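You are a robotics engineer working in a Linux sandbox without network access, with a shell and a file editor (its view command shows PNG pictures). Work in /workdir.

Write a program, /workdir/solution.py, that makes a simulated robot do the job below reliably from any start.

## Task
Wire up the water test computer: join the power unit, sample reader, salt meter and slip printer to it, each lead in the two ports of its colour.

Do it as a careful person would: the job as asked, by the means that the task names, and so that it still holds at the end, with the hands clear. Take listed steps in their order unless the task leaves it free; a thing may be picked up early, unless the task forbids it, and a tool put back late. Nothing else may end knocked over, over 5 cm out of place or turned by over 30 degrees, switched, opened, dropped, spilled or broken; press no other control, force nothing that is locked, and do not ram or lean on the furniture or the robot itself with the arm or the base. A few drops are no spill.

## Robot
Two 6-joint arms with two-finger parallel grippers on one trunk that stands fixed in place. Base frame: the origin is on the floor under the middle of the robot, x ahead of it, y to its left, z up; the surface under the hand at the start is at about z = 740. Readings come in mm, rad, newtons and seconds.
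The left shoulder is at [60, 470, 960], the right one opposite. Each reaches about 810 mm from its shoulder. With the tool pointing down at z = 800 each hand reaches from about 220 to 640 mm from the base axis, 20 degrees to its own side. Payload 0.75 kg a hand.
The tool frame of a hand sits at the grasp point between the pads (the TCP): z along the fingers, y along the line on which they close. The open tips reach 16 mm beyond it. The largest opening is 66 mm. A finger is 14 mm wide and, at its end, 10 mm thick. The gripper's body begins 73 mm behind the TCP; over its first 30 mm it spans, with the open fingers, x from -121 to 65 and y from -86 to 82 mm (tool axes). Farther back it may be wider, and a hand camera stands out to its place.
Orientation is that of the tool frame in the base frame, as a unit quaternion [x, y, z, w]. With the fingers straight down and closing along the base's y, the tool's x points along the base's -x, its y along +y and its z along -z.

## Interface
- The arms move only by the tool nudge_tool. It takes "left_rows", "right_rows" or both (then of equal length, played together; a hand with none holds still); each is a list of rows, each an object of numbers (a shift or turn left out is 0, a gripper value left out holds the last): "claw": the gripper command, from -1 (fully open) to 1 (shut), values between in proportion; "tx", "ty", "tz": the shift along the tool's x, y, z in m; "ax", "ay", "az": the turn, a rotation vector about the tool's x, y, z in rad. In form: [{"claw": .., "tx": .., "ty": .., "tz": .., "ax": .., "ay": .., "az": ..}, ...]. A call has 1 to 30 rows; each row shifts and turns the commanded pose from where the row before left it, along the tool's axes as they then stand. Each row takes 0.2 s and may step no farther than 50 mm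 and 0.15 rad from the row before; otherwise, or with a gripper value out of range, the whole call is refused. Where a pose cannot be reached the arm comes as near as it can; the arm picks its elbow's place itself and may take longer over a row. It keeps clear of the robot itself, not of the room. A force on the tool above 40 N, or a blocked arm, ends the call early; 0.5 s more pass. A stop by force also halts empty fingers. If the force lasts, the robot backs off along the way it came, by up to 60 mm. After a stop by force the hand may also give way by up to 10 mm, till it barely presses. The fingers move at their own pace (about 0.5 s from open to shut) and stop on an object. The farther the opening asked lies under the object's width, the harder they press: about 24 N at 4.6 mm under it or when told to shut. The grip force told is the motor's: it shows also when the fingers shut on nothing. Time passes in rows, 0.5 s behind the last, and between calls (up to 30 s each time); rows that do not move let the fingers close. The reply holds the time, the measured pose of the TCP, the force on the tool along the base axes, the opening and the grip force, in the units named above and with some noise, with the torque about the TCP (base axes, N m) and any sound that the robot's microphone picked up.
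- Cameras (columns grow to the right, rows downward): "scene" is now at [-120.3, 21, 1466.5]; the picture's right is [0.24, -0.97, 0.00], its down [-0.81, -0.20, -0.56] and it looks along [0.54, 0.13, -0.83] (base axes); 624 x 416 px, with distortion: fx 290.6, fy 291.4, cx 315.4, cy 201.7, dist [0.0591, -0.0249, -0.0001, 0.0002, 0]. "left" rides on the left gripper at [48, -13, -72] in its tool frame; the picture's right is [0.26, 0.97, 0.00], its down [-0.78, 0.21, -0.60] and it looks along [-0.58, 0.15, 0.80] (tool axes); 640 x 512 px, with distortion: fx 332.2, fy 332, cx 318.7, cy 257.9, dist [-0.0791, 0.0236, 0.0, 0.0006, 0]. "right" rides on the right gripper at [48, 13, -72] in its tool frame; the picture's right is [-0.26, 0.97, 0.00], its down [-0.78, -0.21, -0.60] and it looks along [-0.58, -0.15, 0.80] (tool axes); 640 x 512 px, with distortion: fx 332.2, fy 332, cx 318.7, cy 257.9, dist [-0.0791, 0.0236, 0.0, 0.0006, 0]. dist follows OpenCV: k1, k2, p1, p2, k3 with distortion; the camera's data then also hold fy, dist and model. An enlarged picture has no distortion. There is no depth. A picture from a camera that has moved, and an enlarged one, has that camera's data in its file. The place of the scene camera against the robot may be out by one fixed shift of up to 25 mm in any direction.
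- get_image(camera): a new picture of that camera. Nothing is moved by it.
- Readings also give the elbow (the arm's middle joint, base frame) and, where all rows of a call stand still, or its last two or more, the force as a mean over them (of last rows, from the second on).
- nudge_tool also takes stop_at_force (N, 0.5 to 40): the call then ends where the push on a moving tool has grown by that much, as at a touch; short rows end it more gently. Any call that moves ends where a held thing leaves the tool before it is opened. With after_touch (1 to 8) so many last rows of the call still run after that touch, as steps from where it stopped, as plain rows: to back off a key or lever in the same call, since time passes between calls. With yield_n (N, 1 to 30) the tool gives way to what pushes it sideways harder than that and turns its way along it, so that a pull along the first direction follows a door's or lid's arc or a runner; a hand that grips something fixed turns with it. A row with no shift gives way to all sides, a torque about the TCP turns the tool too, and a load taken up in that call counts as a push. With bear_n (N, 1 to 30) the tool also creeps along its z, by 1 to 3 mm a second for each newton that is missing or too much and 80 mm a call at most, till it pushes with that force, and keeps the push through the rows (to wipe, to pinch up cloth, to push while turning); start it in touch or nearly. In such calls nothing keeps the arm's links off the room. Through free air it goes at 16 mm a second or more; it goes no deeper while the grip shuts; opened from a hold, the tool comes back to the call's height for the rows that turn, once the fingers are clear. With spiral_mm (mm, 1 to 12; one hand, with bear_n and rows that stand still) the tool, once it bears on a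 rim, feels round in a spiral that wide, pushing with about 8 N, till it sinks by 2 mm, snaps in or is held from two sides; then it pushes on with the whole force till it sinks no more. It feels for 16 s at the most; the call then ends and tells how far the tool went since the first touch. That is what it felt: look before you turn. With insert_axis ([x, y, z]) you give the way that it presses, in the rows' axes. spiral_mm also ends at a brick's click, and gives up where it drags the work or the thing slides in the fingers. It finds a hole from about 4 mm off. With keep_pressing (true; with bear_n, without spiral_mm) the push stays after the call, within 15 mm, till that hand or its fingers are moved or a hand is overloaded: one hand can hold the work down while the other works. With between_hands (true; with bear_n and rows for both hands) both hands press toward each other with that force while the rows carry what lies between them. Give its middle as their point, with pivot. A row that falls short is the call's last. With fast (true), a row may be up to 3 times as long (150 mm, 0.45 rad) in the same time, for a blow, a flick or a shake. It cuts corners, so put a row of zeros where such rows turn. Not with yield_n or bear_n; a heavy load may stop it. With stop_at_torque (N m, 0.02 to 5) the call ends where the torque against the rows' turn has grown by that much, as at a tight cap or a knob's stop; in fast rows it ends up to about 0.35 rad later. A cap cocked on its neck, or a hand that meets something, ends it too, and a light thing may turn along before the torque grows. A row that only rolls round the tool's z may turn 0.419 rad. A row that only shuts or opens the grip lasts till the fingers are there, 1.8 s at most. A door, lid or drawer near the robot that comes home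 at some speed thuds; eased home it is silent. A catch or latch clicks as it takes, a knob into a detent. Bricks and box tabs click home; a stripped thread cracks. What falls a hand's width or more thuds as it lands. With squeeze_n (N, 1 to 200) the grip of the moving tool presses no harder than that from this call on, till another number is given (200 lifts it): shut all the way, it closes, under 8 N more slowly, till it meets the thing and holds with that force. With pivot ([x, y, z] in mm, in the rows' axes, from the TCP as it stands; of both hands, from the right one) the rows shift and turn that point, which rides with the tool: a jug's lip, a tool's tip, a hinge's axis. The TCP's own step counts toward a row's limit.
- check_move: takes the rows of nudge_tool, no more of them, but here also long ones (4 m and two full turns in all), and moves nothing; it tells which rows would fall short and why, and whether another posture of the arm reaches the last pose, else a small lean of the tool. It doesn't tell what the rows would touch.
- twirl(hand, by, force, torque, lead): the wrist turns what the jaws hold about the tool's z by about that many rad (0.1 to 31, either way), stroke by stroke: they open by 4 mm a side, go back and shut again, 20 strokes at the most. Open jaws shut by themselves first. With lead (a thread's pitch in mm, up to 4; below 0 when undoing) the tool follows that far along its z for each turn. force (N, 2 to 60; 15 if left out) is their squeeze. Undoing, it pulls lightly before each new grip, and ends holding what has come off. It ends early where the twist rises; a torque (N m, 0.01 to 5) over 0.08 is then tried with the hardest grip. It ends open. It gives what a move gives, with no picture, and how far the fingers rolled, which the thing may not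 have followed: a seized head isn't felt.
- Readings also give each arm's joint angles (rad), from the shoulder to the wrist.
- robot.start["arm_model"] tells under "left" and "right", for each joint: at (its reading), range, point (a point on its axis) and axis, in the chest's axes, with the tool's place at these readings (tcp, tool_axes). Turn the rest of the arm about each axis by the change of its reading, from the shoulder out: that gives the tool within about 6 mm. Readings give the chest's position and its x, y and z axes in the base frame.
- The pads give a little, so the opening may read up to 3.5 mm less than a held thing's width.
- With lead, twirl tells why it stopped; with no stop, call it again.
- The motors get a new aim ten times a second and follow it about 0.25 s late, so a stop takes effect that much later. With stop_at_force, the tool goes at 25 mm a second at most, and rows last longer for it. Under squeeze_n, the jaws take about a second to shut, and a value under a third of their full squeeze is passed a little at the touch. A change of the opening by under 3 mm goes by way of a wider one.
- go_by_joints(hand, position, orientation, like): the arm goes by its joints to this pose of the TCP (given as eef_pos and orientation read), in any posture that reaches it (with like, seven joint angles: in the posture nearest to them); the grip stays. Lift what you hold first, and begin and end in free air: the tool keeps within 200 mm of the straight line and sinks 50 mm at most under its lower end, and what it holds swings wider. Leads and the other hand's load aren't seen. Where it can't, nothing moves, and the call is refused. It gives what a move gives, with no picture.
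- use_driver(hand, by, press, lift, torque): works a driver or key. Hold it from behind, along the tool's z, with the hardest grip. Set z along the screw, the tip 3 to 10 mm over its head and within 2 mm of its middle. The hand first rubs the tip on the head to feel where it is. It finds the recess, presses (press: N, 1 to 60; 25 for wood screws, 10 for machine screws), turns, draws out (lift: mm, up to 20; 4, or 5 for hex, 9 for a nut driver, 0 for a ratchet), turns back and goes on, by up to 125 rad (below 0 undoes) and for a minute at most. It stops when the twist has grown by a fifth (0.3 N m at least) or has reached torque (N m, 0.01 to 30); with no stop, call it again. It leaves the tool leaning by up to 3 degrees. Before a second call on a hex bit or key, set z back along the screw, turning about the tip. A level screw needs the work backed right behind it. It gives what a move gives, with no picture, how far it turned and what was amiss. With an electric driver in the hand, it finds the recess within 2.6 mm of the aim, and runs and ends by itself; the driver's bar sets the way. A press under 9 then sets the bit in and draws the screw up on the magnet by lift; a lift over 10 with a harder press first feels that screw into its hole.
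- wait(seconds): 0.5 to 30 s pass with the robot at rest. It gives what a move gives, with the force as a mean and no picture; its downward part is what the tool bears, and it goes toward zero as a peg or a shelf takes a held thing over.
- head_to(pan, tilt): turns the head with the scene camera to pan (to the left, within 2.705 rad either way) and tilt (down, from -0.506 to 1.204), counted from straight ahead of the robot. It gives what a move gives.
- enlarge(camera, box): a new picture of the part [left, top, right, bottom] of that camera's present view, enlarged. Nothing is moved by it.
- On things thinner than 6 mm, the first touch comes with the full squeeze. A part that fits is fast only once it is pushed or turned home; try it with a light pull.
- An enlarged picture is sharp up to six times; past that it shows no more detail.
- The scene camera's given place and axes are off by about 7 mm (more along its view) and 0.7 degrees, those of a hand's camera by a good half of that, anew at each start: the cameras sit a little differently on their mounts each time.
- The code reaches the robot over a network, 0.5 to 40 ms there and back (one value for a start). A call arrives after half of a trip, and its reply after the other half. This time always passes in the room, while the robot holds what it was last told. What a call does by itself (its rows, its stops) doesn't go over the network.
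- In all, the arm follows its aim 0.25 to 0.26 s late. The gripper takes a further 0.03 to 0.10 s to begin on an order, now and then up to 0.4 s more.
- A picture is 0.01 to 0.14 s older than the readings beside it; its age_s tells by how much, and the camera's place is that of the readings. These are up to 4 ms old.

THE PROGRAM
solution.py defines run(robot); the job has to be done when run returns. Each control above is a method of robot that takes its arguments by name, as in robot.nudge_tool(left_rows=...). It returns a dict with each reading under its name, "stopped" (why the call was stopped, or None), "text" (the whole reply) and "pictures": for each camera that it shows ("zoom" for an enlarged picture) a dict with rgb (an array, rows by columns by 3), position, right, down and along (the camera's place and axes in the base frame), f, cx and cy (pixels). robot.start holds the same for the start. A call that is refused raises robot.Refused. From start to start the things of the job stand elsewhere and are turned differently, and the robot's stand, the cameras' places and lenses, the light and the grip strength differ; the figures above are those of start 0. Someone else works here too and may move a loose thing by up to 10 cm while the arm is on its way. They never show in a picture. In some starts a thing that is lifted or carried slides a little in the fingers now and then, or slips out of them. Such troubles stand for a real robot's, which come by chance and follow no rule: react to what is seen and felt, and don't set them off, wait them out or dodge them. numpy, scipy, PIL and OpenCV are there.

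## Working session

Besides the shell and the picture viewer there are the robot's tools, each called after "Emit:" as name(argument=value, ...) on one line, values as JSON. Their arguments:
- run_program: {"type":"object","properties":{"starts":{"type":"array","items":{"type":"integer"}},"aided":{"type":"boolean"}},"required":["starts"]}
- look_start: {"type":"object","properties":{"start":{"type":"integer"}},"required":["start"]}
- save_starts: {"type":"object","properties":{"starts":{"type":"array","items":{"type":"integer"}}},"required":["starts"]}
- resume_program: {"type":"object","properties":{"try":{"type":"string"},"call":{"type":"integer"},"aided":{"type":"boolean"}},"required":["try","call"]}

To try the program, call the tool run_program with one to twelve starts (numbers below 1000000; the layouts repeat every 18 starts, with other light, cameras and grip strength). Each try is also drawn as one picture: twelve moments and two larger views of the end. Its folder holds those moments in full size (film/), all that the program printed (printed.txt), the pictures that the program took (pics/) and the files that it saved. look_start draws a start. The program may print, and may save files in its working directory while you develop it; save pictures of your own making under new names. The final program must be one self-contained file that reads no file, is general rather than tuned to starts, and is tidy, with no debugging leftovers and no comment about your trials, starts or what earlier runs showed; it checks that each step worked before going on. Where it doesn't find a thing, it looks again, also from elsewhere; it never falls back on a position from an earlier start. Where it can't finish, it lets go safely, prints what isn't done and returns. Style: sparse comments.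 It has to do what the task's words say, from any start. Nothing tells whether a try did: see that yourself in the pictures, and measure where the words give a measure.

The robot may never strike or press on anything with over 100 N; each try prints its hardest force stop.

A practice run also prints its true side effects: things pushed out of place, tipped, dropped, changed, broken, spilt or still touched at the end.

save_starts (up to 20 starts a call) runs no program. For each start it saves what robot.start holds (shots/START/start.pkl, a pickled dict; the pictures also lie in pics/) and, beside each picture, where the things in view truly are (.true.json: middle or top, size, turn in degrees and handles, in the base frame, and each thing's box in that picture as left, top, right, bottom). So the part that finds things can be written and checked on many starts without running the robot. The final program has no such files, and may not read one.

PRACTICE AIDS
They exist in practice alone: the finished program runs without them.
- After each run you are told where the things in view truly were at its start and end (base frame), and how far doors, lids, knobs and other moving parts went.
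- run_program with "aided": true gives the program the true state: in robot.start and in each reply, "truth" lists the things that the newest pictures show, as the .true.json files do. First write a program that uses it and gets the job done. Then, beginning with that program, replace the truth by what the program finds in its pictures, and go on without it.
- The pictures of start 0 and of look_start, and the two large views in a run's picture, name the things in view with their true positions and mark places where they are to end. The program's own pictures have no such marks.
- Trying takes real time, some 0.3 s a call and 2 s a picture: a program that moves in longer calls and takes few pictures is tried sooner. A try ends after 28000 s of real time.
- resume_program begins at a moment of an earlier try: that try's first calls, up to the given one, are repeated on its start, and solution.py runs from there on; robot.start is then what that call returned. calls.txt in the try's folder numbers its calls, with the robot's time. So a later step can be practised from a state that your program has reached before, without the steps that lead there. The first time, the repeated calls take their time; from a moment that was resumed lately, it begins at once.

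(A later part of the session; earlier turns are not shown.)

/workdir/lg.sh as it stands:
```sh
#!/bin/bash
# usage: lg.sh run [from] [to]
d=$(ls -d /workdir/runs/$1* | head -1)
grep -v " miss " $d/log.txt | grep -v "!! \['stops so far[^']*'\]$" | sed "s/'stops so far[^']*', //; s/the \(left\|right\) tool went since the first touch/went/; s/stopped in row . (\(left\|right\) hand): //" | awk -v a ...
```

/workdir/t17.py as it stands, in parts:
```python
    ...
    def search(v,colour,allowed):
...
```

```bash
cd /workdir; W=135 ./lg.sh 023_start96 160 246 | grep -v " held " | sed 's/stopped in row.*limit at//; s/(the readings.*//' | cut -d' ' -f1,2,3- | head -75
```

```text
#164 p27 plug yellow 0.91 0.73 [8.1 -0.8 -2.4 -3.4 -5.4 -0.6]
#166 p28 plug2 [0.0 0.0 0.0 -2.5 -3.2 -0.1] 0.87 clutter (20, 23, 23, 24, 20, 12, 5, 3, 2, 2, 12, 61, 136, 197)
#169 p28 grip -1.00 0 17.00
#169 p28 DRAW BACK
#173 p30 port [-2.4 1.0 4.0 -2.6 -0.7 9.1] 0.99 76
#173 p30 front edge 9.10
#175 p31 near [-1.6 -0.9 -2.0 -0.2 -0.3 0.2] 0.99 73 tip [-21.8 -1.4 -4.2 -0.4 1.2 -0.5]
#177 p32 near [0.8 -1.2 0.1 0.0 0.1 0.2] 0.00 29 tip [-9.2 1.3 2.7 -0.1 -0.2 -0.1]
#179 p33 near [1.0 -1.7 0.1 0.0 0.1 0.2] 0.00 28 tip [-3.5 1.8 1.1 -0.1 -0.2 0.0]
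#180 p33 enter [2.8 1.4 -0.8] [-13.0 -15.8 6.3]
#181 p33 enter [3.0 1.4 -1.4] [-17.7 -18.8 7.7]
#182 p33 enter [2.9 1.6 -2.0] [-0.8 9.2 -5.4]
#183 p33 enter [2.7 1.5 -2.2] [5.3 15.4 -6.7]
#184 p33 enter [2.8 1.4 -2.1] [4.9 14.0 -8.0]
#185 p33 enter [2.9 1.4 -2.0] [-11.6 -10.4 -4.1]
#186 p33 enter [3.0 0.9 -0.7] [-9.1 -6.4 -6.6]
#187 p33 enter [3.2 1.2 -0.5] [1.9 12.1 -4.5]
#188 p33 enter [3.2 1.4 -0.6] [-13.2 -9.1 -2.3]
#189 p33 !! [' 40 N 
#189 p33 enter [2.8 1.2 -2.0] [-2.6 -2.9 1.2]
#190 p34 near [0.6 -1.8 -0.2 -0.1 0.1 0.2] 0.99 49 tip [2.2 2.9 -1.8 0.1 0.4 -0.6]
#190 p34 BACK OUT
#193 p35 near [-0.9 1.6 0.2 0.0 0.1 0.1] 1.00 47 tip [-20.0 -1.7 2.5 0.1 -0.4 0.0]
#195 p36 near [1.0 -1.0 0.1 0.0 0.1 0.2] 0.00 28 tip [-8.0 1.5 3.7 0.1 -0.2 0.0]
#197 p37 near [0.8 -1.3 -0.3 0.0 0.1 0.2] 0.00 28 tip [-1.8 -0.0 0.8 0.3 0.1 -0.4]
#198 p37 enter [3.3 1.4 1.3] [-13.3 -16.7 6.1]
#199 p37 enter [3.4 1.7 0.3] [-20.4 -21.9 9.4]
#200 p37 enter [3.3 1.8 -1.2] [2.1 11.1 -5.8]
#201 p37 enter [3.0 1.8 -1.3] [5.5 13.4 -9.1]
#202 p37 enter [3.2 1.7 -1.5] [4.5 14.3 -6.8]
#203 p37 enter [3.8 1.8 -2.0] [-20.6 -19.8 9.7]
#204 p37 enter [3.7 1.7 -3.9] [-24.9 -24.0 12.0]
#205 p37 enter [2.9 1.9 -4.7] [6.4 17.0 -9.5]
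#206 p37 enter [3.0 1.8 -4.6] [4.0 15.0 -7.5]
#207 p37 enter [3.2 2.1 -3.4] [-1.4 4.0 -7.6]
#208 p38 near [1.0 -1.0 -0.2 0.1 0.2 0.3] 0.99 56 tip [2.3 3.0 -3.2 0.0 0.5 -0.3]
#208 p38 BACK OUT
#211 p39 near [-0.1 1.1 0.4 -0.0 0.2 0.3] 0.99 78 tip [-22.0 1.5 -2.2 -0.2 -0.5 0.0]
#213 p40 near [-0.1 -1.3 -0.5 0.0 0.1 0.0] 0.00 27 tip [-6.6 0.4 2.4 0.3 -0.1 -0.2]
#215 p41 near [0.1 -1.5 -0.3 0.0 0.0 0.0] 0.00 27 tip [-1.1 0.6 0.7 -0.0 -0.0 0.0]
#216 p41 enter [2.3 0.3 -0.1] [-12.3 -15.2 4.6]
#217 p41 enter [2.5 1.4 -1.0] [-17.0 -19.7 7.1]
#218 p41 enter [2.5 1.2 -2.1] [1.4 4.8 -6.8]
#219 p41 enter [2.3 0.5 -1.1] [6.4 12.7 -9.1]
#220 p41 enter [2.1 0.2 -1.8] [-0.6 2.6 -7.4]
#221 p41 enter [6.2 -1.9 -0.8] [-15.8 -17.3 6.4]
#222 p41 enter [9.0 -2.1 -0.9] [-16.3 -17.1 8.6]
#223 p42 near [0.1 -2.2 -0.4 0.0 0.0 0.1] 0.00 24 tip [8.9 0.1 -0.5 -0.2 0.4 -0.3]
#224 p42 seat [10.2 -2.1 -1.1] [-19.4 -20.2 8.9] False
#225 p42 seat [11.8 -2.1 -0.9] [-18.6 -19.4 10.0] False
#226 p42 seat [13.4 -2.3 -1.1] [-19.9 -21.0 9.9] False
#227 p42 seat [15.3 -2.5 -1.2] [-24.6 -24.5 11.2] False
#228 p42 !! ['the force on the tool passed its limit at 40 N 
#228 p42 seat [15.1 -2.6 -1.2] [-5.1 -4.1 1.7] False
#229 p42 seat [15.4 -2.4 -1.3] [-25.9 -21.4 12.2] False
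#230 p42 !! ['the force on the tool passed its limit at 40 N 
#230 p42 seat [15.2 -2.5 -1.1] [-3.9 -4.7 2.4] False
#231 p42 !! ['the force on the tool passed its limit at 40 N 
#231 p42 seat [15.2 -2.6 -1.3] [-5.3 -4.8 2.6] False
#232 p42 !! ['the force on the tool passed its limit at 40 N 
#232 p42 seat [15.6 -2.5 -1.7] [-1.9 -1.0 1.7] False
#233 p42 !! ['the force on the tool passed its limit at 40 N 
#233 p42 seat [15.5 -2.4 -1.6] [-4.8 -5.1 2.1] False
#233 p42 BACK OUT
#234 p42 !! ['heard: pop']
Trouble: the plug did not snap into the yellow port of the computer.
#246 p42 loose black ((0.95, <452 84 747 y-18>), (0.93, <502 233 747 y-18>), (0.33, <459 -504 747 y-12>))
#246 p42 loose blue ((0.83, <350 132 747 y-24>))
#246 p42 loose red ((0.96, <325 -139 747 y36>))
#246 p42 loose yellow ((0.97, <492 -122 747 y0>), (0.96, <448 -59 747 y-30>))
```

```bash
cd /workdir; W=135 ./lg.sh 023_start96 400 452 | sed 's/stopped in row.*limit at//; s/(the readings.*//' | head -50
```

```text
#400 p78 grip -3.00 0 16.80
#400 p78 DRAW BACK
#403 p79 held [0.8 0.1 1.3 -0.1 -1.4 -0.3] 0.97 59
#404 p80 port [-17.6 -11.5 4.9 0.0 -0.0 3.7] 0.65 47
#404 p80 front edge 4.64
#406 p81 held [0.2 0.0 -0.1 -0.1 -0.4 -0.0] 0.94 58 0.17
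#406 p81 near [0.0 -0.3 0.4 0.0 0.1 0.5] 0.43 82 tip [-22.8 -0.9 -1.5 0.2 0.4 -0.7]
#408 p82 held [0.4 0.1 -0.4 -0.2 -0.6 0.0] 0.97 58 0.45
#408 p82 near [-0.9 -0.3 1.0 -0.0 0.4 0.4] 0.53 65 tip [-8.1 -0.2 -2.5 -0.2 -0.2 -0.2]
#410 p83 held [0.5 0.1 -0.5 -0.1 -0.5 0.0] 0.96 58 0.59
#410 p83 near [-0.9 -0.0 1.7 -0.0 0.5 0.6] 0.71 47 tip [-1.0 0.4 -1.4 -0.1 -0.7 -0.5]
#411 p83 enter [3.9 0.6 -0.3] [-12.1 1.3 2.1]
#412 p83 enter [7.9 1.3 -0.2] [-10.2 2.0 4.2]
#413 p84 held [0.6 0.1 -0.6 0.0 -0.7 -0.2] 0.93 59 0.68
#413 p84 near [0.2 0.3 0.8 -0.0 0.1 0.1] 0.00 27 tip [7.7 1.0 -1.0 -0.1 -0.2 -0.3]
#414 p84 seat [12.6 2.0 -0.1] [-13.0 1.5 1.6] False
#415 p84 seat [17.4 1.8 -0.9] [-13.5 1.4 3.0] False
#415 p84 BACK OUT
#418 p85 held [0.2 0.1 -0.1 -0.1 -0.4 0.2] 0.97 58 0.24
#418 p85 near [-0.6 -0.3 -0.1 -0.0 0.1 0.2] 0.50 68 tip [-20.2 0.0 1.0 0.2 -0.4 -0.4]
#420 p86 held [0.3 0.1 -0.3 -0.1 -0.2 0.3] 0.97 57 0.42
#420 p86 near [-0.4 -0.1 0.4 0.0 0.2 0.3] 0.57 57 tip [-8.4 0.2 -0.2 0.0 -0.0 -0.5]
#422 p87 held [0.4 0.1 -0.4 -0.1 -0.4 0.2] 0.96 58 0.54
#422 p87 near [-0.4 0.1 0.7 -0.0 0.2 0.3] 0.73 44 tip [-0.3 0.9 -0.8 0.2 -0.2 -0.4]
#423 p87 enter [3.6 -0.1 0.2] [-12.2 2.1 1.8]
#424 p87 enter [6.8 0.2 -0.2] [-12.8 1.7 1.7]
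#425 p88 held [0.6 0.1 -0.5 -0.0 -0.7 -0.0] 0.95 58 0.63
#425 p88 near [0.4 0.1 0.5 0.0 0.1 0.0] 0.00 27 tip [6.5 0.1 -0.7 -0.1 -0.1 0.1]
#426 p88 seat [11.0 0.1 -0.8] [-12.9 1.5 1.9] False
#427 p88 seat [15.8 0.3 -0.5] [-11.7 0.5 2.8] False
#427 p88 BACK OUT
#430 p89 held [0.3 0.1 -0.3 -0.2 -0.7 0.3] 0.97 58 0.35
#430 p89 near [-0.6 -0.3 -0.8 -0.0 0.1 0.0] 0.47 69 tip [-20.5 0.5 1.2 0.0 -0.0 -0.1]
#432 p90 held [0.3 0.1 -0.4 -0.1 -0.3 0.4] 0.97 58 0.48
#432 p90 near [-0.2 -0.1 -0.2 -0.0 0.1 0.1] 0.59 54 tip [-8.8 0.4 0.4 -0.2 -0.1 0.2]
#434 p91 held [0.5 0.1 -0.5 -0.1 -0.5 0.3] 0.96 58 0.58
#434 p91 near [-0.2 0.0 0.5 0.0 0.2 0.2] 0.76 41 tip [-1.3 0.0 0.0 -0.0 -0.2 0.0]
#435 p91 enter [3.9 -0.5 -0.1] [-11.8 2.8 2.5]
#436 p91 enter [7.1 -0.5 -0.2] [-13.0 1.7 1.7]
#437 p92 held [0.6 0.1 -0.6 -0.0 -0.8 0.0] 0.95 59 0.65
#437 p92 near [0.6 -0.2 0.7 0.0 0.1 -0.0] 0.00 26 tip [6.5 -0.4 -0.8 -0.0 -0.2 0.0]
#438 p92 seat [11.7 -0.6 -0.5] [-12.2 0.9 3.5] False
#439 p92 seat [15.8 -0.5 -1.8] [-12.4 1.1 2.9] False
#439 p92 BACK OUT
Trouble: the plug did not snap into the black port of the power unit.
#452 p92 loose black ((0.96, <435 415 747 y26>))
#452 p92 loose blue ((0.95, <444 160 747 y-9>))
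#452 p92 loose red ((0.96, <285 -106 747 y72>))
```

```bash
cd /workdir; python3 - <<'E'
import re,glob,numpy as np
V=lambda s:[np.array(x.split(),float) for x in re.findall(r'\[([-0-9. ]+)\]',s)]
P=[];N=[]
for f in sorted(glob.glob('runs/02[123]*/log.txt')):
    name=''
    for l in open(f):
        w=l.split()
        if len(w)<3 or l[0]!='#': continue
        if w[2]=='plan': name=f[-10:-8]+' '+w[4]+' '+w[8][:4]+' t'+re.search(r'tilt (\S+)\.',l)[1]
        if w[2]=='port': s,c=l.split(']')[1].split(); P.append((float(s),int(c),name,V(l)[0]))
        if w[2]=='near': s,c=l.split(']')[1].split()[:2]; N.append((float(s),int(c),name,V(l)[0],V(l)[1][0]))
print(len(P),np.percentile([p[0] for p in P],[5,10,25,50]))
for p in P:
    if p[0]<0.9: print(p)
print('yaw',sorted(round(p[3][5]) for p in P if abs(p[3][5])>7))
print(len(N)); 
for lo,hi in ((-30,-15),(-15,-4),(-4,2),(2,20)):
    q=[n for n in N if lo<=n[4]<hi]; z=[n for n in q if n[0]<0.55]
    print(lo,hi,len(q),'rejected',len(z),'counts',sorted(n[1] for n in z))
E
W=135 ./lg.sh 023_start96 270 316 | grep "seat\|BACK\|!!" | sed 's/stopped in row.*limit at//; s/(the readings.*//' | cut -d' ' -f1,3-; grep -c "heard: pop" runs/02[23]*/log.txt
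```

```text
142 [0.   0.9  0.94 0.96]
(0.0, 95, '59 black comp t20', array([-3.1,  3.7, -1.7,  0. ,  0.7,  0.1]))
(0.89, 73, '59 black comp t20', array([-1.7,  4.2, -1.4, -0. ,  0.2,  0.3]))
(0.0, 86, '63 black comp t20', array([ 1.3,  1.1,  2. , -0. , -0.7, -0.1]))
(0.0, 112, '63 black comp t20', array([ 1.5,  7.1,  3.8, -0. , -0.8, -0.2]))
(0.0, 87, '75 black comp t32', array([ 3. ,  2.6,  3.8, -0. ,  0.6, -2.2]))
(0.25, 114, '75 black comp t32', array([ 1.3, 21.8, 27.7,  0. , -0. , -0.5]))
(0.0, 114, '79 black comp t20', array([ 1.2,  3.5,  2.3, -0. , -1.4, -2.8]))
(0.0, 96, '80 black comp t20', array([ 1.8, -1.3,  3.2, -0. ,  0.3, -4.2]))
(0.0, 92, '86 black comp t20', array([-1.5, -0.5,  1.7, -0. , -0.1,  0. ]))
(0.0, 89, '87 black comp t20', array([-1.8, -0.9,  0.8, -0. , -1.1, -0.2]))
(0.0, 84, '91 black comp t20', array([ 1.6, -0.3,  1.6,  0. , -0.2, -0.3]))
(0.0, 88, '96 black comp t20', array([ 1. , -1.6,  3.3,  0. , -1.3, -0.3]))
(0.65, 47, '96 black powe t20', array([-17.6, -11.5,   4.9,   0. ,  -0. ,   3.7]))
(0.0, 94, '97 black comp t20', array([-0.2,  0.4,  2.1,  0. , -0.9, -2.8]))
yaw [-8, 7, 8, 8, 9, 14, 14]
604
-30 -15 149 rejected 4 counts [19, 68, 69, 82]
-15 -4 151 rejected 12 counts [21, 26, 27, 27, 28, 28, 29, 29, 29, 29, 64, 65]
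-4 2 151 rejected 33 counts [21, 22, 23, 23, 24, 24, 24, 24, 25, 25, 25, 25, 26, 26, 26, 27, 27, 28, 28, 28, 28, 28, 28, 28, 28, 28, 29, 29, 29, 29, 29, 29, 29]
2 20 151 rejected 102 counts [20, 21, 21, 21, 21, 21, 21, 21, 21, 21, 22, 22, 22, 22, 22, 22, 22, 22, 23, 23, 23, 23, 24, 24, 24, 24, 24, 24, 24, 24, 25, 25, 25, 25, 25, 25, 25, 25, 25, 25, 25, 26, 26, 26, 26, 26, 26, 26, 26, 26, 26, 26, 26, 26, 26, 26, 26, 26, 26, 26, 26, 26, 26, 27, 27, 27, 27, 27, 27, 27, 27, 27, 27, 27, 27, 27, 27, 27, 27, 27, 27, 27, 27, 27, 27, 28, 28, 28, 28, 28, 28, 28, 28, 29, 29, 29, 29, 29, 29, 29, 29, 29]
#271 seat [8.1 1.5 -1.2] [-16.0 -16.1 4.4] False
#272 seat [8.3 2.1 -1.9] [-14.6 -12.3 8.2] False
#273 seat [8.6 2.2 -2.7] [-17.7 -13.7 10.7] False
#274 seat [8.8 2.2 -3.8] [-25.0 -24.5 11.1] False
#274 BACK OUT
#286 !! ['the force on the tool passed its limit at 40 N 
#286 seat [5.4 1.9 -2.4] [-3.1 -2.0 1.2] False
#287 seat [5.7 2.2 -2.7] [-22.2 -18.1 7.8] False
#288 !! ['the force on the tool passed its limit at 40 N 
#288 seat [5.2 2.0 -3.4] [-3.9 -4.4 1.1] False
#289 seat [6.0 2.3 -3.9] [-21.0 -13.9 9.3] False
#290 !! ['the force on the tool passed its limit at 40 N 
#290 seat [5.5 2.3 -4.3] [-3.7 -3.3 1.1] False
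#291 !! ['the force on the tool passed its limit at 40 N 
#291 seat [5.5 2.2 -5.0] [-2.7 -2.1 0.7] False
#291 BACK OUT
#306 seat [11.4 -0.9 -3.5] [-12.6 -13.2 4.5] False
#307 seat [13.6 -1.0 -3.5] [-18.9 -20.2 7.3] False
#308 seat [14.7 -1.2 -3.8] [-25.2 -24.9 8.5] False
#309 !! ['heard: snap']
#309 seat [17.4 -1.3 -3.4] [-22.4 -23.2 7.7] True
#310 seat [18.8 -1.4 -3.5] [-24.6 -26.3 10.4] True
runs/022_start80/log.txt:0
runs/022_start84/log.txt:0
runs/022_start85/log.txt:0
runs/022_start86/log.txt:0
runs/022_start87/log.txt:2
runs/022_start91/log.txt:0
runs/023_start105/log.txt:0
runs/023_start81/log.txt:0
runs/023_start90/log.txt:0
runs/023_start92/log.txt:0
runs/023_start96/log.txt:1
runs/023_start97/log.txt:0
```

```bash
cd /workdir; wc -l src/*.py; cat src/a_geom.py
```

```text
  120 src/a_geom.py
  475 src/b_vision.py
  222 src/c_arm.py
  231 src/d_bench.py
  350 src/e_hands.py
  269 src/f_job.py
   92 src/z_debug.py
 1759 total
"""Wires up the water test computer: eight plugs into the ports of their colours."""
import itertools

import cv2
import numpy as np
from scipy import ndimage
from scipy.spatial.transform import Rotation

TABLE = 740.0
DEVICES = {"black": "power unit", "blue": "sample reader", "red": "salt meter", "yellow": "slip printer"}
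COLOURS = tuple(DEVICES)
DEVICE_TOP = {"black": 826, "blue": 843, "red": 820, "yellow": 870}
COMPUTER_TOP = 815
# The plate that the arms stand on.
PLATE_FRONT, PLATE_UNDERSIDE, PLATE_TOP = 181, 790, 850

# Plug frame: origin in the middle of the body, x toward the pin, z up.
BODY = np.array([15.0, 9.0, 7.5])
BODY_ROUND = 2.9
BOOT = ((-15.0, 4.87), (-25.0, 3.13))
PIN = {"black": (10.0, 2.3, 2.3), "red": (14.0, 1.8, 1.8), "blue": (9.0, 6.0, 2.3), "yellow": (13.0, 6.0, 4.0)}
FLAT_PINS = ("blue", "yellow")

# Port frame: origin in the middle of the hole's mouth, x into the device, z up.
DISC = 15.0
PORT_HEIGHT = 40.0
HOLE = {"black": (3.2, 3.2), "red": (2.2, 2.2), "blue": (6.5, 2.8), "yellow": (6.5, 4.5)}

# Finger corners as (x, outward from the pad, z) in the tool frame: at the tip, and 40 mm behind it.
FINGER = np.array([[5, 0, 16], [-5, 0, 16], [5, 1.5, 16], [-5, 1.5, 16],
                   [12.8, 3.7, -24], [-19, 3.7, -24], [12.8, 19.5, -24], [-12.8, 19.5, -24]])
HAND = np.array([(x, y, z) for z, xs in ((-73, np.linspace(-121, 65, 13)), (-125, (-121, 75)))
                 for x in xs for y in (-86, -30, 30, 86)])

# Points round a lying plug that the fingers may pass, by (x, y, z) in its frame.
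AROUND = np.stack(np.meshgrid(np.arange(-30, 40.0), np.arange(-14, 15), np.arange(0, 31, 5), indexing="ij"), -1)

# Points at a lead's height all over the table.
MAP_STEP = 1.5
MAP = np.stack(np.meshgrid(np.arange(100, 620, MAP_STEP), np.arange(-600, 660, MAP_STEP), [TABLE + 3], indexing="ij"), -1)[:, :, 0]


class Trouble(Exception):
    """A step did not work out."""


def pose(position=(0, 0, 0), axes=None):
    T = np.eye(4)
    T[:3, 3] = position
    if axes is not None:
        T[:3, :3] = axes
    return T


def turn(x=0.0, y=0.0, z=0.0):
    return pose(axes=Rotation.from_euler("xyz", [x, y, z], degrees=True).as_matrix())


def shift(x=0.0, y=0.0, z=0.0):
    return pose((x, y, z))


def inv(T):
    return pose(-T[:3, :3].T @ T[:3, 3], T[:3, :3].T)


def apply(T, points):
    if T.ndim > 2:
        return points @ T[:, :3, :3].transpose(0, 2, 1) + T[:, None, :3, 3]
    return np.asarray(points, float) @ T[:3, :3].T + T[:3, 3]


def to_vector(T):
    return np.r_[T[:3, 3], Rotation.from_matrix(T[:3, :3]).as_rotvec()]


def from_vector(v):
    return pose(v[:3], Rotation.from_rotvec(v[3:]).as_matrix())


def heading(T):
    return np.degrees(np.arctan2(T[..., 1, 0], T[..., 0, 0]))


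def wrap(degrees):
    return (degrees + 180) % 360 - 180


def unit(v):
    return v / np.maximum(np.linalg.norm(v, axis=-1, keepdims=True), 1e-9)


def hand_axes(yaw, tilt):
    """Fingers down, leaning forward by tilt toward the heading yaw."""
    return turn(z=yaw) @ turn(y=180 - tilt)


def ring(count):
    angles = np.arange(count) * 2 * np.pi / count
    return np.column_stack([np.cos(angles), np.sin(angles)])


def corners(half):
    return np.array(list(itertools.product((-1, 1), repeat=3))) * np.asarray(half, float)


def raised(T, height):
    return shift(z=height) @ T


def level(T):
    return pose(T[:3, 3]) @ turn(z=heading(T))


def distance(a, b):
    return np.linalg.norm(a[..., :3, 3] - b[..., :3, 3], axis=-1)


def excess(x):
    return np.maximum(x, 0) ** 2
```

```bash
cd /workdir; cat src/e_hands.py
```

```text
STAND_OFF = 50.0
HOME_GAP = 1.0
# Openings read on a plug that lies flat, and on one that lies on its side.
FLAT, ON_SIDE = (15.6, 18.0), (12.5, 15.6)
OPENING = 27
# Places along a plug at which to grip it, and the square mm of leads there that count as none.
PLACES = np.arange(-23, 32, 2.0)
CLEAR = 10.0


def grasp_frame(tilt, flip=0):
    """The tool's pose in the plug's frame."""
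    return shift(-1, 0, -2.5) @ hand_axes(flip, tilt) @ shift(z=-16)


def front_edge(grasp):
    """How far forward in the plug's frame the fingers reach, up to the height of a device."""
    return apply(grasp, [[-7, 0, 16], [-28, 0, -44]])[:, 0].max()


def register(bench, arm, near):
    """Ties the arm's frame to the scene camera's by looking at a free port near this y."""
    for port in sorted((p for p in bench.ports if not p.filled), key=lambda p: abs(p.place[1, 3] - near))[:3]:
        stands = [port.place @ shift(-95, 0, 35) @ hand_axes(0, tilt) for tilt in (20, 35)]
        costs = bench.strain(arm, stands)
        if costs.min() > AWKWARD:
            continue
        arm.travel(arm.frame @ stands[int(costs[0] > costs[1] + 2)], opening=66)
        guess = arm.frame @ port.place
        fit = fit_port(arm.look(guess[:3, 3], 70), port.colour, guess, 40, (30, 30, 30, 5, 5, 10))
        note("register", arm.side, fit.pose[:3, 3] - port.place[:3, 3], fit.support)
        if fit.support > 0.7:
            arm.frame = pose(fit.pose[:3, 3] - port.place[:3, 3])
            port.place = pose(port.place[:3, 3]) @ turn(z=heading(fit.pose))
            return


class Pick:
    """Taking one plug. Poses are in the arm's frame."""

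    def __init__(self, bench, arm, colour, guess, grasp):
        self.bench, self.arm, self.colour, self.plug, self.grasp = bench, arm, colour, guess, grasp
        self.limit = max(AWKWARD, self.strain(self.at())[0]) + AWKWARD / 2

    def at(self, x=-1, y=0, z=0):
        return self.plug @ shift(x + 1, y, z) @ self.grasp

    def strain(self, *tools):
        return self.bench.strain(self.arm, inv(self.arm.frame) @ np.array(tools))

    def reaches(self, *tools):
        return self.strain(*tools) < self.limit

    def sight(self):
        """Finds the plug from above, and tells how many square mm of leads are in the fingers' way along it."""
        bench, arm, guess = self.bench, self.arm, self.plug
        for radius in (70, 160):
            view = arm.look(guess[:3, 3], radius)
            near = lambda p: np.linalg.norm(p - guess[:3, 3]) < 0.7 * radius and bench.on_table(apply(inv(arm.frame), p))
            found = [f for f in search_plugs(view, self.colour, near, guess) if f[0] > 0.5]
            if found:
                break
        else:
            bench.sightings.append((self.colour, inv(arm.frame) @ guess, False))
            raise Trouble(f"no {self.colour} plug lies where it was seen")
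        score, plug = max(found, key=lambda f: f[0] - distance(f[1], guess) / 250)
        fit = fit_plug(view, self.colour, plug)
        self.plug = level(fit.pose) if fit.support > 0.4 else plug
        note("plug", self.colour, score, fit.support, to_vector(inv(guess) @ fit.pose))
        if distance(self.plug, guess) > 45 or abs(heading(inv(guess) @ self.plug)) > 70 or not self.reaches(self.at())[0]:
            bench.sightings.append((self.colour, inv(arm.frame) @ self.plug, True))
            raise Trouble(f"the {self.colour} plug lies otherwise than it seemed")
        shadow = lead_shadow(view, self.colour, self.plug)
        arm.move(self.at(z=24), opening=OPENING, rest=2)
        view = arm.look(self.plug[:3, 3], 42)
        fit = fit_plug(view, self.colour, self.plug, (3, 3, 3, 4, 5, 4))
        if fit.support > 0.4:
            self.plug = level(fit.pose)
        shadow = np.minimum(shadow, lead_shadow(view, self.colour, self.plug))
        clutter = 13 * ndimage.uniform_filter1d(shadow.sum(1), 13, 0).max(1)
        note("plug2", to_vector(inv(self.plug) @ fit.pose), fit.support, "clutter", clutter[7:63:4].astype(int).tolist())
        return np.interp(PLACES, AROUND[:, 0, 0, 0], clutter)

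    def close(self, x, y=0, z=0):
        arm = self.arm
        arm.move(self.at(x, y, 24), self.at(x, y, z + 4), opening=OPENING + 2 * abs(y), rest=1)
        arm.settle(self.at(x, y, z), (2.2, 2.2, 1.3), 2)
        if arm.grip(0):
            arm.grip(OPENING)
            arm.move(self.at(x, y, 3))
            arm.grip(0)
        note("grip", x, y, arm.width)

    def hold(self):
        """The pads have centred the plug and squared it up."""
        off = to_vector(self.grasp @ inv(self.arm.tool) @ self.plug)
        self.arm.held = inv(self.grasp) @ from_vector(off * [1, 0, 1, 0, 1, 0])

    def let_go(self):
        self.arm.grip(30)
        self.arm.move(raised(self.arm.tool, 55))
        self.arm.grip(62)

    def draw_back(self, x, veer=0):
        """Slides the gripped plug out from under what lies on it."""
        ends = [self.plug @ shift(-45 * share, 30 * veer * share) @ turn(z=-25 * veer * share) for share in (1, 0.7, 0.4)]
        tool = shift(x + 1, 0, 2) @ self.grasp
        self.plug = next((end for end in ends if self.reaches(end @ tool)[0]), self.plug)
        self.arm.move(self.plug @ tool, pace=10, free=False)

    def topple(self, side):
        """Pushes a plug that lies on its side over by its upper edge."""
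        self.arm.grip(40)
        self.arm.move(self.at(z=7), rest=1)
        self.arm.move(self.at(y=28 * side, z=7), pace=6, free=False)
        self.arm.move(self.at(y=20 * side, z=10), self.at(z=55))
        self.arm.grip(62)

    def take(self, foremost, luck):
        arm, askew, lower, shunned = self.arm, 0, 0, np.zeros(len(PLACES))
        arm.travel(self.at(z=55), opening=62)
        for attempt in range(7):
            clutter = self.sight()
            # Dragging near a finished lead could pull that lead out.
            hemming = self.bench.hemming(apply(inv(arm.frame), self.plug[:3, 3]))
            side, penned = (-1) ** (attempt + luck), hemming > PENNED
            cost = np.maximum(clutter - CLEAR, 0) + np.abs(PLACES + 3) / 8 + (4 + 100 * penned) * (PLACES < -7) + shunned
            best = np.argmin(cost + 1000 * ((PLACES > foremost) | ~self.reaches(*(self.at(x) for x in PLACES))))
            x = PLACES[best]
            self.close(x, 6 * side * askew, -lower)
            flat, beset = FLAT[0] <= arm.width < FLAT[1], clutter[best] > 3 * CLEAR
            askew = int(arm.width > FLAT[1] and clutter[best] < CLEAR)
            lower = min(lower + 3 * (arm.width < 3), 5)
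            if flat and x >= -7 and (penned or not beset or attempt > 2):
                self.hold()
                self.bench.sightings = [s for s in self.bench.sightings if s[0] != self.colour or not s[2]]
                if clutter[PLACES > x].max() > 1.5 * CLEAR and not penned:
                    note("DRAW BACK")
                    self.draw_back(x)
                return
            if x >= -7 and ON_SIDE[0] < arm.width < ON_SIDE[1]:
                note("TOPPLE")
                self.topple(side)
                continue
            if flat or hemming < 0 and arm.width > 3 and (arm.width < FLAT[1] or attempt > 1):
                note("TOW")
                self.draw_back(x, side * (beset or attempt > 1))
                shunned[:] = 0
            else:
                shunned += 12 * (np.abs(PLACES - x) < 5) * (arm.width > 3)
            self.let_go()
        raise Trouble(f"the fingers did not close cleanly on the {self.colour} plug")


def lay_down(arm, spot, height=CRUISE):
    target = arm.frame @ spot @ inv(arm.held)
    arm.travel(raised(target, 10), height=height)
    arm.move(raised(target, -1.5), pace=6, free=False)
    arm.drive([arm.tool])
    arm.grip(30)
    arm.move(raised(arm.tool, 40))


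class Insertion:
    """Putting the held plug into a port. Places are those of the pin's tip in the port's frame."""

    # Deeper than this, the tip is in the hole and not on the face.
    ENTERED = 4.0

    def __init__(self, bench, arm, port, grasp):
        self.bench, self.arm, self.port, self.colour, self.grasp = bench, arm, port, port.colour, grasp
        self.place = arm.frame @ port.place
        self.length = PIN[port.colour][0]
        self.pin = shift(BODY[0] + self.length)

    def at(self, x, y=0, z=0):
        return self.place @ shift(x, y, z) @ inv(self.arm.held @ self.pin)

    def tip(self):
        return (inv(self.place) @ self.arm.tool @ self.arm.held @ self.pin)[:3, 3]

    def approach(self, height):
        """From the stand-off, finds how the plug sits in the fingers and where the port is."""
        arm, port = self.arm, self.port
        arm.travel(self.at(-STAND_OFF, 0, -5), height=height)
        plug = arm.tool @ arm.held
        fit = fit_held(arm.look(plug[:3, 3], 36), self.colour, plug, search=True)
        note("held", to_vector(inv(plug) @ fit.pose), fit.support, fit.count)
        if fit.support > 0.45:
            arm.held = inv(arm.tool) @ fit.pose
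        for side, radius, reach in ((0, 50, 16), (15, 80, 28), (-15, 80, 28)):
            if side:
                arm.move(self.at(-STAND_OFF, side, -14))
            view = arm.look(self.place[:3, 3], radius)
            view.hide_plug(arm.tool @ arm.held, self.colour)
            fit = fit_port(view, self.colour, self.place, reach, (reach, reach, reach, 3, 3, 6))
            note("port", to_vector(inv(self.place) @ fit.pose), fit.support, fit.count)
            if fit.support > 0.55:
                break
        else:
            raise Trouble(f"{port} is not where it was seen")
        self.place = fit.pose
        port.place = pose(port.place[:3, 3]) @ turn(z=heading(self.place))
        off = to_vector(self.grasp @ arm.held)
        strain = self.bench.strain(arm, port.place @ inv(level(self.place)) @ self.at(self.length))[0]
        askew = max(-off[2] / 7, abs(off[4]) / 0.3, front_edge(inv(arm.held)) / (BODY[0] - 2))
        note("front edge", front_edge(inv(arm.held)))
        if strain > (2 + port.failures) * AWKWARD or askew > 1 + port.failures / 4:
            raise Trouble(f"the {self.colour} plug sits badly in the fingers")

    def sight(self):
        """Renews the places of plug and port from one picture of both."""
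        arm, gap = self.arm, -self.tip()[0]
        view = arm.look(apply(self.place, [-16 - gap / 2, 0, 0]), 34 + gap / 2)
        plug = arm.tool @ arm.held
        fit = fit_held(view, self.colour, plug)
        if fit.support < 0.4:
            fit = fit_held(view, self.colour, plug, search=True)
        slid = distance(plug @ self.pin, fit.pose @ self.pin)
        note("held", to_vector(inv(plug) @ fit.pose), fit.support, fit.count, slid)
        if fit.support > 0.7 and slid > 1.2:
            arm.held = inv(arm.tool) @ fit.pose
        view.hide_plug(arm.tool @ arm.held, self.colour)
        fit = fit_port(view, self.colour, self.place, 5, (4, 4, 4, 2, 2, 2))
        note("near", to_vector(inv(self.place) @ fit.pose), fit.support, fit.count, "tip", to_vector(inv(fit.pose) @ arm.tool @ arm.held @ self.pin))
        if fit.support > 0.55:
            self.place = fit.pose

    def push(self, x, y, z, pace=3):
        """A stretched arm's own friction may trip the force stop, which does no harm here."""
        try:
            self.arm.move(self.at(x, y, z), pace=pace, rest=2, free=False)
        except Trouble:
            if self.arm.held is None:
                raise

    def enter(self, width):
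        """Presses the pin lightly on the face and steers it round the mouth till it goes in."""
        trim, last = np.array([0, 0.4]), np.inf
        for step, aim in enumerate(np.vstack([np.zeros((3, 2)), width * ring(7)[[2, 4, 6, 1, 3, 5, 0]] * [1, 1.3]])):
            x, *across = self.tip()
            if x > min(self.length - 4, 6.5):
                return
            if x < max(self.ENTERED - 0.8, last + 0.3):
                trim = np.clip(0.7 * trim + 0.6 * (aim - across), -3, 3) if step else trim
                across = aim + trim
            self.push(max(x, 0.5) + min(3.4 + 0.3 * step, 5), *across)
            last = x
            note("enter", self.tip(), self.arm.force)

    def seat(self, tries=6):
        """Pushes on along the hole, harder and rocking at each stall, till the plug has snapped in and is home."""
        arm, stalls, after, line = self.arm, 0, 0, self.tip()[1:]
        while stalls < tries and after < 2:
            x, *across = self.tip()
            if x > self.length + 5 + 2 * arm.snapped or after and x > self.length + 2.5:
                break
            if np.abs(across - line).max() > 4 and not arm.snapped:
                break
            after += arm.snapped
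            y, z = across if arm.snapped else (across + line) / 2
            rock = (stalls > 1 and not arm.snapped) * (-1) ** stalls
            self.push(x + 4.8 + stalls * (0.5 if arm.snapped else 1.1), y + 0.6 * rock, z, pace=8)
            note("seat", self.tip(), arm.force, arm.snapped)
            stalls += self.tip()[0] < x + 1.0 and not arm.snapped

    def release(self):
        arm = self.arm
        self.port.filled = True
        arm.drive([arm.tool])
        arm.grip(30)
        arm.move(raised(arm.tool, 45))

    def run(self, height):
        arm = self.arm
        arm.snapped = False
        self.approach(height)
        for attempt in range(3):
            for x in (-22, -8, -1):
                arm.move(self.at(x, 0, 0.3), pace=8, rest=2)
                self.sight()
            self.enter(0.7 + 0.55 * attempt)
            self.sight()
            if self.tip()[0] > self.ENTERED and np.abs(self.tip()[1:]).max() < 4:
                self.seat()
            if arm.snapped:
                drift = self.place[:3, 3] - (arm.frame @ self.port.place)[:3, 3]
                arm.frame = pose(np.clip(drift / 2, -3, 3)) @ arm.frame
                self.port.insertion = self
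                return self.release()
            note("BACK OUT")
            self.push(-6, *self.tip()[1:])
        raise Trouble(f"the plug did not snap into {self.port}")

    def gap(self):
        """Looks from above how far the plug stands off the face, which may have shifted and turned; and how sure that is."""
        arm = self.arm
        for radius, reach, yaws in ((45, 10, [0]), (90, 45, range(-24, 25, 8)), (45, 10, [0, -5, 5])):
            plug = self.place @ shift(-BODY[0])
            arm.travel(raised(plug @ self.grasp, 50), opening=62)
            view = arm.look(plug[:3, 3], radius)
            fits = [fit_seated(view, self.colour, self.place @ turn(z=yaw), reach) for yaw in yaws]
            rim, fit = max(fits, key=lambda pair: pair[0].support + pair[1].support)
            gap = -(inv(rim.pose) @ fit.pose)[0, 3] - BODY[0]
            note("inspect", str(self.port), "gap", gap, rim.support, rim.count, fit.support, to_vector(inv(self.place) @ rim.pose), to_vector(inv(rim.pose) @ fit.pose)[1:])
            if rim.support > 0.7:
                self.place = pose(rim.pose[:3, 3]) @ turn(z=heading(rim.pose) - heading(self.place)) @ pose(axes=self.place[:3, :3])
            if rim.support > 0.8 and radius < 90:
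                return gap, fit.support
        raise Trouble(f"{self.port} is not where it was")

    def inspect(self):
        """Looks whether the plug is still home, and presses it home if it is not."""
        arm = self.arm
        for attempt in range(3):
            gap, support = self.gap()
            if gap < HOME_GAP + 0.5 * attempt or attempt == 2:
                return gap < HOME_GAP + 1
            pick = Pick(self.bench, arm, self.colour, self.place @ shift(-BODY[0] - min(gap, 8)), self.grasp)
            pick.close(-4 + 3 * attempt)
            if not FLAT[0] <= arm.width < FLAT[1] + 0.5:
                self.port.filled = arm.width > 3 or support > 0.5
                pick.let_go()
                if not self.port.filled:
                    return False
                continue
            self.port.filled = arm.snapped = False
            pick.hold()
            self.seat(3 + 3 * attempt)
            self.release()


def recover(bench, arm):
    """Lays down whatever is held, clear of the devices, and parks the arm."""
    try:
        if arm.held is not None:
            plug = inv(arm.frame) @ level(arm.tool @ arm.held)
            back = shift(min(0, -115 - bench.depth(plug[:3, 3])))
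            arm.move(back @ arm.tool, pace=8)
            lay_down(arm, raised(back @ plug, TABLE + BODY[2] - plug[2, 3]))
    except Trouble:
        pass
    for _ in range(3):
        try:
            arm.grip(34)
            return arm.park()
        except Trouble:
            continue
```

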